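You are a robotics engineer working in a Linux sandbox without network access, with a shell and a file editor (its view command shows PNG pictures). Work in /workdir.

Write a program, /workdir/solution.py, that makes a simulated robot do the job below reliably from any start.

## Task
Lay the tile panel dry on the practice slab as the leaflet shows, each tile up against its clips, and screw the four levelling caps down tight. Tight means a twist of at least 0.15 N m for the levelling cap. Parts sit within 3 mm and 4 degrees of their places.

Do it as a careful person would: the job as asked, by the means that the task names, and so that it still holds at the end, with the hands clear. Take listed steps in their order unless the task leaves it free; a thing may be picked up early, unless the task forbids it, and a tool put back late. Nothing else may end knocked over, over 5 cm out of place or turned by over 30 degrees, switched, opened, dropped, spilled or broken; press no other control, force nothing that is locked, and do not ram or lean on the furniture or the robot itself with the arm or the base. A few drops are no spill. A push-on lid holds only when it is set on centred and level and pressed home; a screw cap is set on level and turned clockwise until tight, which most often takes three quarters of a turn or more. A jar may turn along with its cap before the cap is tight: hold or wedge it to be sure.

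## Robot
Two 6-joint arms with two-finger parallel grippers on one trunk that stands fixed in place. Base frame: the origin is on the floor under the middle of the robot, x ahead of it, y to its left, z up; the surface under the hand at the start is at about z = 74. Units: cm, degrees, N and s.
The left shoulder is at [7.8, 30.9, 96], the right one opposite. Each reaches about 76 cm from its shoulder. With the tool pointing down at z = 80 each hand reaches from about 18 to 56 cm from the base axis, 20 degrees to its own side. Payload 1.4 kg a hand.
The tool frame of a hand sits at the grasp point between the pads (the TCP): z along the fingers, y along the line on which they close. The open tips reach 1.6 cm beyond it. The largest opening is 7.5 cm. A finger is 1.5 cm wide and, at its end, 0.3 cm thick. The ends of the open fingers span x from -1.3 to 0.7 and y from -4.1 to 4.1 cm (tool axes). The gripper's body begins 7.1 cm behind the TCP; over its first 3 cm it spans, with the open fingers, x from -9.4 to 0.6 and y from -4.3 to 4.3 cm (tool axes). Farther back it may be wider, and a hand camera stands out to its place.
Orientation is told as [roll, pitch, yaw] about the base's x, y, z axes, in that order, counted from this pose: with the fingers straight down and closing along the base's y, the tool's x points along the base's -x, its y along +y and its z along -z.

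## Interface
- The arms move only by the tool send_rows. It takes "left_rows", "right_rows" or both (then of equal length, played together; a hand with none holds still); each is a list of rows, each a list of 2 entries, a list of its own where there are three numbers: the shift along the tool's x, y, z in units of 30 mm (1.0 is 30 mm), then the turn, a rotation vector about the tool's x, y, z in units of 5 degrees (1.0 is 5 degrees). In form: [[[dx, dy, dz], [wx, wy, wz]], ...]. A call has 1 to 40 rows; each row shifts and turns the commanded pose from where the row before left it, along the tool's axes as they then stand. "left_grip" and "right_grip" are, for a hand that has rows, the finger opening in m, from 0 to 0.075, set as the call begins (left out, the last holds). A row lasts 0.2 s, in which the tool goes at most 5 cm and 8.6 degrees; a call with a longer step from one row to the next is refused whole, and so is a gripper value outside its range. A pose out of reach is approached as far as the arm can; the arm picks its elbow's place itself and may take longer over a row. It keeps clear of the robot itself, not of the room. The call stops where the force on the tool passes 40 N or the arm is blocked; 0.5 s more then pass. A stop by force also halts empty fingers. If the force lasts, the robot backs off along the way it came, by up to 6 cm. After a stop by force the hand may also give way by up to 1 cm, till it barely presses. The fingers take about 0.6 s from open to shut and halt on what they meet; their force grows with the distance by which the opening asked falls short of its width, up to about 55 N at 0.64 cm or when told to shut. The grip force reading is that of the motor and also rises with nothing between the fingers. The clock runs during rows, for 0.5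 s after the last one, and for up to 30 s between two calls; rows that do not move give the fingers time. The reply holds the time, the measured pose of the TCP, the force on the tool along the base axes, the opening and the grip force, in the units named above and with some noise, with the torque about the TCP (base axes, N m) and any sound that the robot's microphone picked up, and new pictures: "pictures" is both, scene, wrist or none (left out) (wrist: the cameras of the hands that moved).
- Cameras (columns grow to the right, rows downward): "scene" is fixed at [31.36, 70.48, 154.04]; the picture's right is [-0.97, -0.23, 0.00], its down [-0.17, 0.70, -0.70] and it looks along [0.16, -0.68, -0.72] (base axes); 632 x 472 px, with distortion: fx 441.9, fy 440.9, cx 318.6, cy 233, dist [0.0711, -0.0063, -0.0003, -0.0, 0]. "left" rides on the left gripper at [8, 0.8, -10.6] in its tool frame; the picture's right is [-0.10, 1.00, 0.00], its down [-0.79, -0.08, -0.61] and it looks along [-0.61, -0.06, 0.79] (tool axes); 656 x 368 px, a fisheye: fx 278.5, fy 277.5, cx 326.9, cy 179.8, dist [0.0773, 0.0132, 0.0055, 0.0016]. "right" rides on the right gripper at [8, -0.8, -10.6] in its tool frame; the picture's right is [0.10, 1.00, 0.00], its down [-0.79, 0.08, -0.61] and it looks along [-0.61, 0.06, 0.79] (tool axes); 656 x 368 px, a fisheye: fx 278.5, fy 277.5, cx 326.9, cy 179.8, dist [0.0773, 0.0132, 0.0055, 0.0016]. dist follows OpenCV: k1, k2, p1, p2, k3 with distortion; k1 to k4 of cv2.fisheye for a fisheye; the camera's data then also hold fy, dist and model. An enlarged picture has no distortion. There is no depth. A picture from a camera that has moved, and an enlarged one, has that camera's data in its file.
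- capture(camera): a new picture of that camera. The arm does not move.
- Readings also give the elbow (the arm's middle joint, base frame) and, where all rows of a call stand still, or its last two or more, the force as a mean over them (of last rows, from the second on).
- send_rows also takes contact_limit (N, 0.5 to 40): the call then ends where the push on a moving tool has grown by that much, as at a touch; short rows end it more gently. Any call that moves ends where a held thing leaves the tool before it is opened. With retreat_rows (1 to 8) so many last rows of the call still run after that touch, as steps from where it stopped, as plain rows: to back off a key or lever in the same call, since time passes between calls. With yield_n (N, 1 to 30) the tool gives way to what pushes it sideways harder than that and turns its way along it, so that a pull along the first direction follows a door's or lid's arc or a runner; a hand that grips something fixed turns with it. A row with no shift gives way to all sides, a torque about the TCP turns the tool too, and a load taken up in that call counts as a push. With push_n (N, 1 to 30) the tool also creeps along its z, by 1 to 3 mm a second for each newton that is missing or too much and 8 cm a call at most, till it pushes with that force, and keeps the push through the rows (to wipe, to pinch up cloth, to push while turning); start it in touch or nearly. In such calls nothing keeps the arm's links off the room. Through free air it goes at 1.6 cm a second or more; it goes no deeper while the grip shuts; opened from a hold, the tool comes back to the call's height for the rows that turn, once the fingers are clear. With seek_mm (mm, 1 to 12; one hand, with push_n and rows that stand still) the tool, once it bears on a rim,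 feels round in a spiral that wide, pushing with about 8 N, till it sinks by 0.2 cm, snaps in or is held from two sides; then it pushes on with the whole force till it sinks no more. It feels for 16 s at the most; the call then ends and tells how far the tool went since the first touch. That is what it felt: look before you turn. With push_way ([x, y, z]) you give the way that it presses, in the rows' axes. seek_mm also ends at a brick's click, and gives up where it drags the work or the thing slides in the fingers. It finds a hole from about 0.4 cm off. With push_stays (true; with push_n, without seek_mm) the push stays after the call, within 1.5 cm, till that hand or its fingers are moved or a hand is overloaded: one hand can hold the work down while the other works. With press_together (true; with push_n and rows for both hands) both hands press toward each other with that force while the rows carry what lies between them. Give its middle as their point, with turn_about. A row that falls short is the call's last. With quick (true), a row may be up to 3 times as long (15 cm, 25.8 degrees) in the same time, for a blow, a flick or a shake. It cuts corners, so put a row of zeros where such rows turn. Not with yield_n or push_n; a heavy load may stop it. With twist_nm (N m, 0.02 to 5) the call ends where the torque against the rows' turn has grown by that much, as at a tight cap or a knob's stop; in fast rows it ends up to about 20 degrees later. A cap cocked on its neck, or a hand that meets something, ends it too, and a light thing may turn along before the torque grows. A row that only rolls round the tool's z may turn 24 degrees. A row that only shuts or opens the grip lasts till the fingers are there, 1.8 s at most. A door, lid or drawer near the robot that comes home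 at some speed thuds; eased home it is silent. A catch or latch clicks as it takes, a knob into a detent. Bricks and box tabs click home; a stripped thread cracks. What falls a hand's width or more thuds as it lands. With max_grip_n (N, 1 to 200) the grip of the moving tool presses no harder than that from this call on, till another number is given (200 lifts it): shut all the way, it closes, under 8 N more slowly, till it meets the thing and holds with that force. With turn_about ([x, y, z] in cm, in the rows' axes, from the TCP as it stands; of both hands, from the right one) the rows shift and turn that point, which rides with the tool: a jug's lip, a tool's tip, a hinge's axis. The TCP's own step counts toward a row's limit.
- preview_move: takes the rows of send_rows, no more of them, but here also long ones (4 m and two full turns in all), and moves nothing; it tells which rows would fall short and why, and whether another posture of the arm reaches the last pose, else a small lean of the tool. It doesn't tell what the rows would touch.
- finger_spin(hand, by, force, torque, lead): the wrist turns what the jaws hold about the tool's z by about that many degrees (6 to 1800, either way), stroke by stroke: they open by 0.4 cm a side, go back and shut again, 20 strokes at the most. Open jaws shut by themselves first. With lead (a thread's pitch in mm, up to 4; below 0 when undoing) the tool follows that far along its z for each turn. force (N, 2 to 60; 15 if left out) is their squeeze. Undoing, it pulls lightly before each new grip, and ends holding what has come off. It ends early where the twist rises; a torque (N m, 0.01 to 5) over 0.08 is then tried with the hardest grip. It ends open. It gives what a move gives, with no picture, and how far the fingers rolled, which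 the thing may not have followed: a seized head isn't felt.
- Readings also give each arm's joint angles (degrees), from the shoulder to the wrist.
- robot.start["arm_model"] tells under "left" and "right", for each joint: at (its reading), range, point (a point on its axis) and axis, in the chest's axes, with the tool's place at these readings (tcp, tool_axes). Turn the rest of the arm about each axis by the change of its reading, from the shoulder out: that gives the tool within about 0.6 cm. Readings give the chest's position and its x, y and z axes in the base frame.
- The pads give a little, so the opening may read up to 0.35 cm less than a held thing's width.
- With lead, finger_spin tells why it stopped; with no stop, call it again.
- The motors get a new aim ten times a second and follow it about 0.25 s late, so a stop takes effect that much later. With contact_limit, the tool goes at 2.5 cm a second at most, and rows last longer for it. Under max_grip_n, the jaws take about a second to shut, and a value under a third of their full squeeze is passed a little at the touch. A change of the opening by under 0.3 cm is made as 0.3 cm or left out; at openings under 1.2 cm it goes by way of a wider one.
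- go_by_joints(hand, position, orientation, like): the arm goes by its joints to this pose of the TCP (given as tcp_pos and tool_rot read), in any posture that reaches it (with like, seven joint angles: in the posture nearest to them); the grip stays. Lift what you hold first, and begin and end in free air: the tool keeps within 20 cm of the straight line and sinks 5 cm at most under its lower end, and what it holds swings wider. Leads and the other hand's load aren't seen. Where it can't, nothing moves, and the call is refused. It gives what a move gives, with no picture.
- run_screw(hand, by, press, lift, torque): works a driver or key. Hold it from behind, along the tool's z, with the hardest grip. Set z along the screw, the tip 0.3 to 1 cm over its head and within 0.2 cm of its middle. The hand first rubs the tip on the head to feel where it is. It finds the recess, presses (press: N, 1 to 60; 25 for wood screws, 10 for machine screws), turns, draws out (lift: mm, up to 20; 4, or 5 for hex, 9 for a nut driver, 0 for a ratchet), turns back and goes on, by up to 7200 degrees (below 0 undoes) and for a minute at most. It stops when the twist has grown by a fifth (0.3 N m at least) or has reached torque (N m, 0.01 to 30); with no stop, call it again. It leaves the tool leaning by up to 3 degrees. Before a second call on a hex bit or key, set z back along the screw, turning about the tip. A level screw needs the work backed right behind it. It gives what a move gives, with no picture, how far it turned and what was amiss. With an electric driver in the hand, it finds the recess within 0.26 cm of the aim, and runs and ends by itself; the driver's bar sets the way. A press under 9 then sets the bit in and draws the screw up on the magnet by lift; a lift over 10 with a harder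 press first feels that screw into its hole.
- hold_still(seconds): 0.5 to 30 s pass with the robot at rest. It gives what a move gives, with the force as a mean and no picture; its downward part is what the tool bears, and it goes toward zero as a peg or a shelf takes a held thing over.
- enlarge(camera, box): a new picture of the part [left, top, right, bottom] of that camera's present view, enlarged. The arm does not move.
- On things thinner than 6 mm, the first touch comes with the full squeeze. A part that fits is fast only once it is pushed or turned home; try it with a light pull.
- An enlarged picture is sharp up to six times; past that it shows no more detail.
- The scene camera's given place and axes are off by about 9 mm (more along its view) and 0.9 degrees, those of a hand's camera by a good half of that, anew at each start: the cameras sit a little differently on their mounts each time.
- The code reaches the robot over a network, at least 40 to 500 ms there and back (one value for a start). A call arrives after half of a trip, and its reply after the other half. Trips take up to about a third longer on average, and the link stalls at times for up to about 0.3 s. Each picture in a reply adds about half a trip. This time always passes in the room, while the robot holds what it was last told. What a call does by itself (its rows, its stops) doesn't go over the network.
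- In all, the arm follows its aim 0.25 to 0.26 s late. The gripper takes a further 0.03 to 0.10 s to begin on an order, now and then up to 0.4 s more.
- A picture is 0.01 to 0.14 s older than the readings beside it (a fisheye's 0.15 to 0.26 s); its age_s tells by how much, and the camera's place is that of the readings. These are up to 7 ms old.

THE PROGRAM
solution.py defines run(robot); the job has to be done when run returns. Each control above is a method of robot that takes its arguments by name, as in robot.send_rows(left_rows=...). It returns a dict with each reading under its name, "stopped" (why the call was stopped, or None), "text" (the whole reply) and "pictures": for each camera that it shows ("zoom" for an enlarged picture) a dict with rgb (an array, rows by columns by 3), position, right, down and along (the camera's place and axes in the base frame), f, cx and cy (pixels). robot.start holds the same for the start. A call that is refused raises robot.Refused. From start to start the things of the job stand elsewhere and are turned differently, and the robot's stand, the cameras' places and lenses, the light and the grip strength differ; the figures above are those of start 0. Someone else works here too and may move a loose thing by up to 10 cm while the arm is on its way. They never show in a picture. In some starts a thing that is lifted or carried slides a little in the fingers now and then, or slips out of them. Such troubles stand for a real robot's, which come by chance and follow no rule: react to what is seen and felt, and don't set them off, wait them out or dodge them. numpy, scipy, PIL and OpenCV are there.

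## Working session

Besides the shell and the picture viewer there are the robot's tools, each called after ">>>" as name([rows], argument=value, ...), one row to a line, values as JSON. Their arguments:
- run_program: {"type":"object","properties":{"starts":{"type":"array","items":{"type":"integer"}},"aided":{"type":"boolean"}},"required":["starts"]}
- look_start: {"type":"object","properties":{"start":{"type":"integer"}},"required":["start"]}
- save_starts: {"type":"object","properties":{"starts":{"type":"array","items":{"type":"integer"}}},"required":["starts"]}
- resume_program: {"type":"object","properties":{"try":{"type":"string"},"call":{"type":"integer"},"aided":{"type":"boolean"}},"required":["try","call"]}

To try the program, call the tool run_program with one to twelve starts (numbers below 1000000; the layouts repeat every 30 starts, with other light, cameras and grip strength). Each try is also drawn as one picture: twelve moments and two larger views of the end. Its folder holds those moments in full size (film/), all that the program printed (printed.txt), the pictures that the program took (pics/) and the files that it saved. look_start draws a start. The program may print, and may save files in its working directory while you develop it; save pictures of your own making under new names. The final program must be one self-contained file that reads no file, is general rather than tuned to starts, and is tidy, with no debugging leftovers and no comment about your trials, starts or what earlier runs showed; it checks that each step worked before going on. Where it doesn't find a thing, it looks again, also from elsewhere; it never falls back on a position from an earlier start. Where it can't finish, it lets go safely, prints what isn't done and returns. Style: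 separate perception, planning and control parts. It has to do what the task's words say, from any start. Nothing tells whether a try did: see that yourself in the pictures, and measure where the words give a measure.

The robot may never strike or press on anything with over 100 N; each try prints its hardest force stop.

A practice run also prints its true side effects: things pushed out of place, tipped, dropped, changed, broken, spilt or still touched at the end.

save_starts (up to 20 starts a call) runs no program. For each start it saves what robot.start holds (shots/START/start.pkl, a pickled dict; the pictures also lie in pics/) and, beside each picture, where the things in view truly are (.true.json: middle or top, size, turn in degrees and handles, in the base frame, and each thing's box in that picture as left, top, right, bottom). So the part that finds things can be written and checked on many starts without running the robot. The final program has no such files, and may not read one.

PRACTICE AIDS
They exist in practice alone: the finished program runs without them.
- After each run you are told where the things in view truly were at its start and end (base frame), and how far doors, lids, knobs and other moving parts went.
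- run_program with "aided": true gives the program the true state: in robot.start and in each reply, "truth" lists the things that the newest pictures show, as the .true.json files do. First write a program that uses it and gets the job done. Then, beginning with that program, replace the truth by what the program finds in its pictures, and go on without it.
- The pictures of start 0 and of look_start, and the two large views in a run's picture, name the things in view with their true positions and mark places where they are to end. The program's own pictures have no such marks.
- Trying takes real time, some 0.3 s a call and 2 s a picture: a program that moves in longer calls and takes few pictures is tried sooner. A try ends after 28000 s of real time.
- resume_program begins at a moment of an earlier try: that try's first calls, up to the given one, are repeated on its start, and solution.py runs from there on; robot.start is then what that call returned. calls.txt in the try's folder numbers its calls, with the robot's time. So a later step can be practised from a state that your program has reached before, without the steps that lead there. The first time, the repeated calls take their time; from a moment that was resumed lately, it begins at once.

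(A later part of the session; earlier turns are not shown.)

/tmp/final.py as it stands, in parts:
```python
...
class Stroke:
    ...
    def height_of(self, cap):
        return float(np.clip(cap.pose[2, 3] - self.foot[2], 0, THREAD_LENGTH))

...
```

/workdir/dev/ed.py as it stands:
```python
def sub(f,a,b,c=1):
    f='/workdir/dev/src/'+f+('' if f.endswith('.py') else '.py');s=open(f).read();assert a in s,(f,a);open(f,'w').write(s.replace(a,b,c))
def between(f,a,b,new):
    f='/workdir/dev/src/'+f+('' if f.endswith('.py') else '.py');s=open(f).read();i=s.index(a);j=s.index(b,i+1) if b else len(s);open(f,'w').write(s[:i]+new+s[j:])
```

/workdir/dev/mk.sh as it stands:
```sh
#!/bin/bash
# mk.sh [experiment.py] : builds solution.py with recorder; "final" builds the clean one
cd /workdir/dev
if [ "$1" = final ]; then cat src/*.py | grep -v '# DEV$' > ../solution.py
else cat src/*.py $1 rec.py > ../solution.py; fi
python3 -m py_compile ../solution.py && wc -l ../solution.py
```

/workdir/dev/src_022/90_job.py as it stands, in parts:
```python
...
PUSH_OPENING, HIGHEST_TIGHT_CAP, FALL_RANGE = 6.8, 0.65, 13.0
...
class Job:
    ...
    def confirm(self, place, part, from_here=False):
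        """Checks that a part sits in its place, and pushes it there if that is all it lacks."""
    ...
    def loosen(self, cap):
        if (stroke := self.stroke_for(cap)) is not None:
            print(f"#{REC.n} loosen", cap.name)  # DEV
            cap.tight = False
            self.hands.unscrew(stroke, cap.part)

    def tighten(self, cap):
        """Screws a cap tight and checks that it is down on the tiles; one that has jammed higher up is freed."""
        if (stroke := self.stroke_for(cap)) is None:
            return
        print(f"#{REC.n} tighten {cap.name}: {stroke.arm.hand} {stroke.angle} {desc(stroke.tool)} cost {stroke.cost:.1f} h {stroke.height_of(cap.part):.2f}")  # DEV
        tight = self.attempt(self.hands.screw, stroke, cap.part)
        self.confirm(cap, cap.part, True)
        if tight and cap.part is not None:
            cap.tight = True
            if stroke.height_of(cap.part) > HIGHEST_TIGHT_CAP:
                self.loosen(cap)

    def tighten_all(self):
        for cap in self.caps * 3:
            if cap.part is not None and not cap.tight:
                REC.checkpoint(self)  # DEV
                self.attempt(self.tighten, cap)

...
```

```bash
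cd /workdir/dev; cat > e_d.py <<'EOF'
from ed import *
sub('90_job', '''        """Screws a cap tight and checks that it is down on the tiles; one that has jammed higher up is freed."""
''', '''        """Screws a cap tight and checks that it is down on the tiles.
        One that has jammed higher up, as a look from elsewhere bears out, is freed."""
''')
between('90_job', '''        self.confirm(cap, cap.part, True)
        if tight and''', '\n    def tighten_all', '''        for from_here in (True, False):
            self.confirm(cap, cap.part, from_here)
            cap.tight = bool(tight and cap.part)
            if not cap.tight or stroke.height_of(cap.part) < HIGHEST_TIGHT_CAP:
                return
        self.loosen(cap)
''')
EOF
PYTHONPATH=. python3 e_d.py && sed -n 199,218p src/90_job.py | cut -c1-140; timeout 400 python3 mock.py 0 0.5 | cut -c1-400; cp -r src src_023; ./mk.sh
```

```text
    def tighten(self, cap):
        """Screws a cap tight and checks that it is down on the tiles.
        One that has jammed higher up, as a look from elsewhere bears out, is freed."""
        if (stroke := self.stroke_for(cap)) is None:
            return
        print(f"#{REC.n} tighten {cap.name}: {stroke.arm.hand} {stroke.angle} {desc(stroke.tool)} cost {stroke.cost:.1f} h {stroke.height_of
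        tight = self.attempt(self.hands.screw, stroke, cap.part)
        for from_here in (True, False):
            self.confirm(cap, cap.part, from_here)
            cap.tight = bool(tight and cap.part)
            if not cap.tight or stroke.height_of(cap.part) < HIGHEST_TIGHT_CAP:
                return
        self.loosen(cap)

    def tighten_all(self):
        for cap in self.caps * 3:
            if cap.part is not None and not cap.tight:
                REC.checkpoint(self)  # DEV
                self.attempt(self.tighten, cap)

0 calls 1125 robot s 2740 cpu 56 {'force': 1, 'nudge': 7, 'unanch': 4, 'refused2': 3, 'miss': 3, 'misseat': 16, 'badpush': 1} BAD ['the white tile in the far row at y = 0'] caps [np.float64(-0.2), np.float64(-0.2), np.float64(-0.17), np.float64(-7.48)] ['Not done: the white tile in the far row at y = 0 is not in place.', '']
2923 ../solution.py
```

```bash
cd /workdir/dev; grep -v "^   \(at\|level\|slide\|hover\|seen\|width\)\|^--" /tmp/mock0.txt | grep -n "cap\|far row at y = 0\| h [-0-9]" | tail -70 | cut -c1-170
```

```text
323:   #828 h 1.05 twist 0.08 Mz 0.00 w 2.520178173622144 [-0.    0.01 -0.   -0.01  0.   -0.  ]
324:   #830 h 0.96 twist 0.08 Mz 0.00 w 2.5201781736221442 [-0.    0.01 -0.   -0.01  0.   -0.  ]
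325:   #832 h 0.87 twist 0.08 Mz 0.00 w 2.5201781736221425 [-0.    0.01 -0.   -0.01  0.   -0.  ]
326:   #835 h 0.78 twist 0.08 Mz 0.00 w 2.5201781736221425 [-0.    0.01 -0.   -0.01  0.   -0.  ]
327:   #837 h 0.69 twist 0.08 Mz 0.00 w 2.520178173622141 [-0.    0.01 -0.   -0.01  0.   -0.  ]
328:   #839 h 0.60 twist 0.08 Mz 0.00 w 2.5201781736221425 [-0.    0.01 -0.   -0.01  0.   -0.  ]
329:   #842 h 0.50 twist 0.08 Mz 0.00 w 2.520178173622144 [-0.    0.01 -0.   -0.01  0.   -0.  ]
330:   #844 h 0.41 twist 0.08 Mz 0.00 w 2.5201781736221434 [-0.    0.01 -0.   -0.01  0.   -0.  ]
331:   #846 h 0.32 twist 0.08 Mz 0.00 w 2.5201781736221434 [-0.    0.01 -0.   -0.01  0.   -0.  ]
332:   #849 h 0.23 twist 0.08 Mz 0.00 w 2.520178173622144 [-0.    0.01 -0.   -0.01  0.   -0.  ]
333:   #851 h 0.14 twist 0.08 Mz 0.00 w 2.520178173622145 [-0.    0.01 -0.   -0.01  0.   -0.  ]
334:   #854 h 0.05 twist 0.08 met after 60.7 the torque has grown
335:   #857 h -0.01 twist 0.21 met after 10.5 the torque has grown
336:   #860 h -0.01 twist 0.21 met after 10.5 the torque has grown
337:   #863 h -0.01 twist 0.21 met after 10.5 the torque has grown
338:   #866 h -0.01 twist 0.21 met after 10.5 the torque has grown
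339:   #869 h -0.01 twist 0.21 met after 10.5 the torque has grown
340:   #872 h -0.01 twist 0.21 met after 10.5 the torque has grown
342:#877 tighten the cap at x = 3, y = 5: left 90  cost 2.2 h 0.77
343:   #884 h 0.77 twist 0.08 Mz 0.00 w 2.5255677650188018 [ 0.    0.01 -0.   -0.    0.01 -0.  ]
344:   #887 h 0.69 twist 0.08 Mz 0.00 w 2.5255677650188026 [ 0.    0.01 -0.   -0.    0.01 -0.  ]
345:   #889 h 0.62 twist 0.08 Mz 0.00 w 2.525567765018802 [ 0.    0.01 -0.   -0.    0.01 -0.  ]
346:   #891 h 0.54 twist 0.08 Mz 0.00 w 0.0 [ 0.    0.01 -0.   -0.    0.01 -0.  ]
347:   #894 h 0.47 twist 0.08 Mz 0.00 w 2.5255677650188026 [ 0.    0.01 -0.   -0.    0.01 -0.  ]
348:   #896 h 0.39 twist 0.08 Mz 0.00 w 2.5255677650188026 [ 0.    0.01 -0.   -0.    0.01 -0.  ]
349:   #898 h 0.32 twist 0.08 Mz 0.00 w 2.525567765018803 [ 0.    0.01 -0.   -0.    0.01 -0.  ]
350:   #901 h 0.24 twist 0.08 Mz 0.00 w 2.525567765018802 [ 0.    0.01 -0.   -0.    0.01 -0.  ]
351:   #903 h 0.17 twist 0.08 Mz 0.00 w 2.5255677650188013 [ 0.    0.01 -0.   -0.    0.01 -0.  ]
352:   #905 h 0.09 twist 0.08 Mz 0.00 w 2.5255677650188004 [ 0.    0.01 -0.   -0.    0.01 -0.  ]
353:   #908 h 0.02 twist 0.08 Mz 0.00 w 2.5255677650188026 [ 0.    0.01 -0.   -0.    0.01 -0.  ]
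354:   #911 h -0.06 twist 0.08 met after 30.0 the torque has grown
355:   #914 h -0.08 twist 0.21 met after 11.3 the torque has grown
356:   #917 h -0.08 twist 0.21 met after 10.5 the torque has grown
357:   #920 h -0.08 twist 0.21 met after 10.5 the torque has grown
358:   #923 h -0.08 twist 0.21 met after 10.5 the torque has grown
359:   #926 h -0.08 twist 0.21 met after 10.5 the torque has grown
360:   #929 h -0.08 twist 0.21 met after 10.5 the torque has grown
369:#942 review the white tile in the far row at y = 0
373:#948 NOT SEATED the white tile in the far row at y = 0 False
384:#962 no pick for the white tile in the far row at y = 0 [5.85 0.5  0.7 ] 0.0
385:#962 review the cap at x = 3, y = -5
387:#964 review the cap at x = 3, y = 5
393:#970 review the white tile in the far row at y = 0
397:#977 NOT SEATED the white tile in the far row at y = 0 False
404:#985 no pick for the white tile in the far row at y = 0 [5.85 0.5  0.7 ] 0.0
405:#985 review the cap at x = 3, y = 5
407:#987 review the cap at x = 3, y = -5
416:#997 review the white tile in the far row at y = 0
420:#1003 NOT SEATED the white tile in the far row at y = 0 False
430:#1016 no pick for the white tile in the far row at y = 0 [5.85 0.5  0.7 ] 0.0
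431:#1016 review the cap at x = 3, y = -5
433:#1018 review the cap at x = 3, y = 5
439:#1024 review the white tile in the far row at y = 0
443:#1031 NOT SEATED the white tile in the far row at y = 0 False
450:#1039 no pick for the white tile in the far row at y = 0 [5.85 0.5  0.7 ] 0.0
451:#1039 review the cap at x = 3, y = 5
453:#1041 review the cap at x = 3, y = -5
462:#1051 review the white tile in the far row at y = 0
466:#1057 NOT SEATED the white tile in the far row at y = 0 False
476:#1070 no pick for the white tile in the far row at y = 0 [5.85 0.5  0.7 ] 0.0
477:#1070 review the cap at x = 3, y = -5
479:#1072 review the cap at x = 3, y = 5
485:#1078 review the white tile in the far row at y = 0
489:#1085 NOT SEATED the white tile in the far row at y = 0 False
496:#1093 no pick for the white tile in the far row at y = 0 [5.85 0.5  0.7 ] 0.0
497:#1093 review the cap at x = 3, y = 5
499:#1095 review the cap at x = 3, y = -5
508:#1105 review the white tile in the far row at y = 0
512:#1111 NOT SEATED the white tile in the far row at y = 0 False
522:Not done: the white tile in the far row at y = 0 is not in place.
```

```bash
cd /workdir/dev; grep -n "tighten\|loosen\|STOPPED\|NOT SEATED\|push" /tmp/mock0.txt | tail -42 | cut -c1-150; grep -n -A3 "h -0.0. twist 0.21" /tmp/mock0.txt | grep inspect | cut -c1-150; awk '/^#877 tighten/{p=1} p' /tmp/mock0.txt | sed -n 18,50p | cut -c1-150
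```

```text
48:#105 NOT SEATED the edge trim at y = -16 False
193:#290 NOT SEATED the white tile in the far row at y = 0 False
198:#296 NOT SEATED the white tile in the far row at y = 0 False
203:#302 NOT SEATED the white tile in the far row at y = 0 False
210:#311 NOT SEATED the white tile in the far row at y = 0 False
232:  #333 push 0.55 ('left', '', np.float64(2.2))
234:   pushed 1.0 [-0.   -0.01  0.01 -0.   -0.01  0.  ]
236:  #343 push 0.55 ('left', '', np.float64(2.2))
238:   pushed 1.0 [-0.   -0.01  0.01 -0.   -0.01  0.  ]
255:  #372 push 0.55 ('right', '', np.float64(2.0))
257:   pushed 1.0 [-0.    0.01  0.01  0.   -0.01 -0.  ]
274:  #401 push 0.76 ('right', '', np.float64(0.5))
276:   pushed 1.0 [ 0.   -0.01 -0.   -0.    0.01  0.  ]
295:#437 NOT SEATED the white tile in the near row at y = 0 False
311:  #457 push 0.76 ('left', '', np.float64(0.5))
313:   pushed 1.0 [ 0.    0.01 -0.    0.    0.01 -0.  ]
330:  #486 push 0.75 ('left', '', np.float64(0.5))
332:   pushed 1.0 [ 0.    0.01 -0.    0.    0.01 -0.  ]
350:#521 NOT SEATED the cap at x = 3, y = -5 False
367:#548 NOT SEATED the cap at x = 3, y = -5 False
386:#573 NOT SEATED the white tile in the far row at y = 0 False
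434:#641 NOT SEATED the cap at x = -3, y = -5 False
461:#676 NOT SEATED the white tile in the far row at y = 0 False
473:#688 tighten the cap at x = -3, y = -5: right 150  cost 1.5 h 1.15
491:#742 tighten the cap at x = -3, y = 5: left 140  cost 1.6 h 1.15
511:#797 tighten the cap at x = 3, y = 5: left 90  cost 2.2 h 1.14
517:#814 STOPPED in screw: the force passed 40 N
519:#818 tighten the cap at x = 3, y = -5: right 110  cost 1.9 h 1.15
540:#877 tighten the cap at x = 3, y = 5: left 90  cost 2.2 h 0.77
571:#948 NOT SEATED the white tile in the far row at y = 0 False
595:#977 NOT SEATED the white tile in the far row at y = 0 False
618:#1003 NOT SEATED the white tile in the far row at y = 0 False
641:#1031 NOT SEATED the white tile in the far row at y = 0 False
664:#1057 NOT SEATED the white tile in the far row at y = 0 False
687:#1085 NOT SEATED the white tile in the far row at y = 0 False
710:#1111 NOT SEATED the white tile in the far row at y = 0 False
490-   #742 inspect None [0.9] [0.   0.   0.01 0.   0.   0.  ] sd [0.03 0.03 0.03 0.2  0.2  0.2 ] True True
510-   #797 inspect None [0.9] [0.   0.   0.31 0.   0.   0.  ] sd [0.03 0.03 0.03 0.2  0.2  0.2 ] True True
539-   #877 inspect None [0.9] [0.   0.   0.01 0.   0.   0.  ] sd [0.03 0.03 0.03 0.2  0.2  0.2 ] True True
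559-   #934 inspect None [0.9] [0.   0.   0.01 0.   0.   0.  ] sd [0.03 0.03 0.03 0.2  0.2  0.2 ] True True
561-   #936 inspect -80 [0.9] [0. 0. 0. 0. 0. 0.] sd [0.03 0.03 0.03 0.2  0.2  0.2 ] True True
   #926 h -0.08 twist 0.21 met after 10.5 the torque has grown
   #929 h -0.08 twist 0.21 met after 10.5 the torque has grown
   #934 inspect None [0.9] [0.   0.   0.01 0.   0.   0.  ] sd [0.03 0.03 0.03 0.2  0.2  0.2 ] True True
#934 review the edge trim at y = 16
   #936 inspect -80 [0.9] [0. 0. 0. 0. 0. 0.] sd [0.03 0.03 0.03 0.2  0.2  0.2 ] True True
   #938 inspect 0 [0.9 0.9] [0. 0. 0. 0. 0. 0.] sd [0.03 0.03 0.03 0.2  0.2  0.2 ] True True
#938 review the green tile in the far row at y = 10
   #940 inspect -80 [0.9] [0. 0. 0. 0. 0. 0.] sd [0.03 0.03 0.03 0.2  0.2  0.2 ] True True
#940 review the green tile in the near row at y = 10
   #942 inspect -80 [0.9] [0. 0. 0. 0. 0. 0.] sd [0.03 0.03 0.03 0.2  0.2  0.2 ] True True
#942 review the white tile in the far row at y = 0
   #944 inspect -80 [0.9] [0.54 0.5  0.2  0.   0.   0.  ] sd [0.03 0.03 0.03 0.2  0.2  0.2 ] False True
   #946 inspect 0 [0.9 0.9] [0.54 0.5  0.2  0.   0.   0.  ] sd [0.03 0.03 0.03 0.2  0.2  0.2 ] False True
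   #948 inspect -45 [0.9 0.9 0.9] [0.54 0.5  0.2  0.   0.   0.  ] sd [0.03 0.03 0.03 0.2  0.2  0.2 ] False True
#948 NOT SEATED the white tile in the far row at y = 0 False
#948 review the white tile in the near row at y = 0
   #950 inspect -80 [0.9] [0. 0. 0. 0. 0. 0.] sd [0.03 0.03 0.03 0.2  0.2  0.2 ] True True
#950 review the green tile in the far row at y = -10
   #954 inspect -80 [0.9] [0. 0. 0. 0. 0. 0.] sd [0.03 0.03 0.03 0.2  0.2  0.2 ] True True
#954 review the green tile in the near row at y = -10
   #956 inspect -80 not anchored
   #958 inspect 0 [0.9] [0. 0. 0. 0. 0. 0.] sd [0.03 0.03 0.03 0.2  0.2  0.2 ] True True
#958 review the edge trim at y = -16
   #960 inspect -80 [0.9] [0. 0. 0. 0. 0. 0.] sd [0.03 0.03 0.03 0.2  0.2  0.2 ] True True
   #962 inspect 0 [0.9 0.9] [0. 0. 0. 0. 0. 0.] sd [0.03 0.03 0.03 0.2  0.2  0.2 ] True True
#962 no pick for the white tile in the far row at y = 0 [5.85 0.5  0.7 ] 0.0
#962 review the cap at x = 3, y = -5
   #964 inspect -80 [0.9] [0.   0.   0.01 0.   0.   0.  ] sd [0.03 0.03 0.03 0.2  0.2  0.2 ] True True
#964 review the cap at x = 3, y = 5
   #966 inspect -80 [0.9] [0.   0.   0.01 0.   0.   0.  ] sd [0.03 0.03 0.03 0.2  0.2  0.2 ] True True
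#966 review the green tile in the far row at y = -10
   #968 inspect -80 [0.9] [0. 0. 0. 0. 0. 0.] sd [0.03 0.03 0.03 0.2  0.2  0.2 ] True True
#968 review the green tile in the near row at y = -10
```

```bash
sed -n 491,512p /tmp/mock0.txt | cut -c1-150
```

```text
#742 tighten the cap at x = -3, y = 5: left 140  cost 1.6 h 1.15
   #749 h 1.15 twist 0.08 Mz 0.00 w 2.525278765941552 [ 0.    0.01 -0.   -0.01  0.01  0.  ]
   #752 h 1.03 twist 0.08 Mz 0.00 w 2.5252787659415508 [ 0.    0.01 -0.   -0.01  0.01  0.  ]
   #754 h 0.91 twist 0.08 Mz 0.00 w 2.5252787659415517 [ 0.    0.01 -0.   -0.01  0.01  0.  ]
   #756 h 0.80 twist 0.08 Mz 0.00 w 2.52527876594155 [ 0.    0.01 -0.   -0.01  0.01  0.  ]
   #759 h 0.68 twist 0.08 Mz 0.00 w 2.52527876594155 [ 0.    0.01 -0.   -0.01  0.01  0.  ]
   #761 h 0.56 twist 0.08 Mz 0.00 w 2.525278765941549 [ 0.    0.01 -0.   -0.01  0.01  0.  ]
   #763 h 0.45 twist 0.08 Mz 0.00 w 2.525278765941548 [ 0.    0.01 -0.   -0.01  0.01  0.  ]
   #766 h 0.33 twist 0.08 Mz 0.00 w 2.5252787659415508 [ 0.    0.01 -0.   -0.01  0.01  0.  ]
   #769 h 0.21 twist 0.08 Mz 0.00 w 2.525278765941549 [ 0.    0.01 -0.   -0.01  0.01  0.  ]
   #772 h 0.10 twist 0.08 met after 121.1 the torque has grown
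   #775 h -0.01 twist 0.21 met after 10.5 the torque has grown
   refused
   #779 h -0.01 twist 0.21 met after 10.5 the torque has grown
   #782 h -0.01 twist 0.21 met after 10.5 the torque has grown
   #785 h -0.01 twist 0.21 met after 10.5 the torque has grown
   #788 h -0.01 twist 0.21 met after 10.5 the torque has grown
   refused
   #792 h -0.01 twist 0.21 met after 10.5 the torque has grown
   #797 inspect None [0.9] [0.   0.   0.31 0.   0.   0.  ] sd [0.03 0.03 0.03 0.2  0.2  0.2 ] True True
#797 tighten the cap at x = 3, y = 5: left 90  cost 2.2 h 1.14
   #803 h 1.14 twist 0.08 Mz 0.00 w 2.525567765018802 [ 0.    0.01 -0.   -0.    0.01 -0.  ]
```

```bash
cd /workdir/dev; ./mk.sh final; python3 lint.py ../solution.py; wc -l ../solution.py; grep -n "DEV" ../solution.py | head; diff -r src src_023 && echo same
```

```text
2828 ../solution.py
look 2821 print("Not done: " + "; ".join(faults) + "." if faults else "The panel is laid and its caps are tigh
Counter({100: 144, 110: 88, 120: 8})
2828 ../solution.py
same
```

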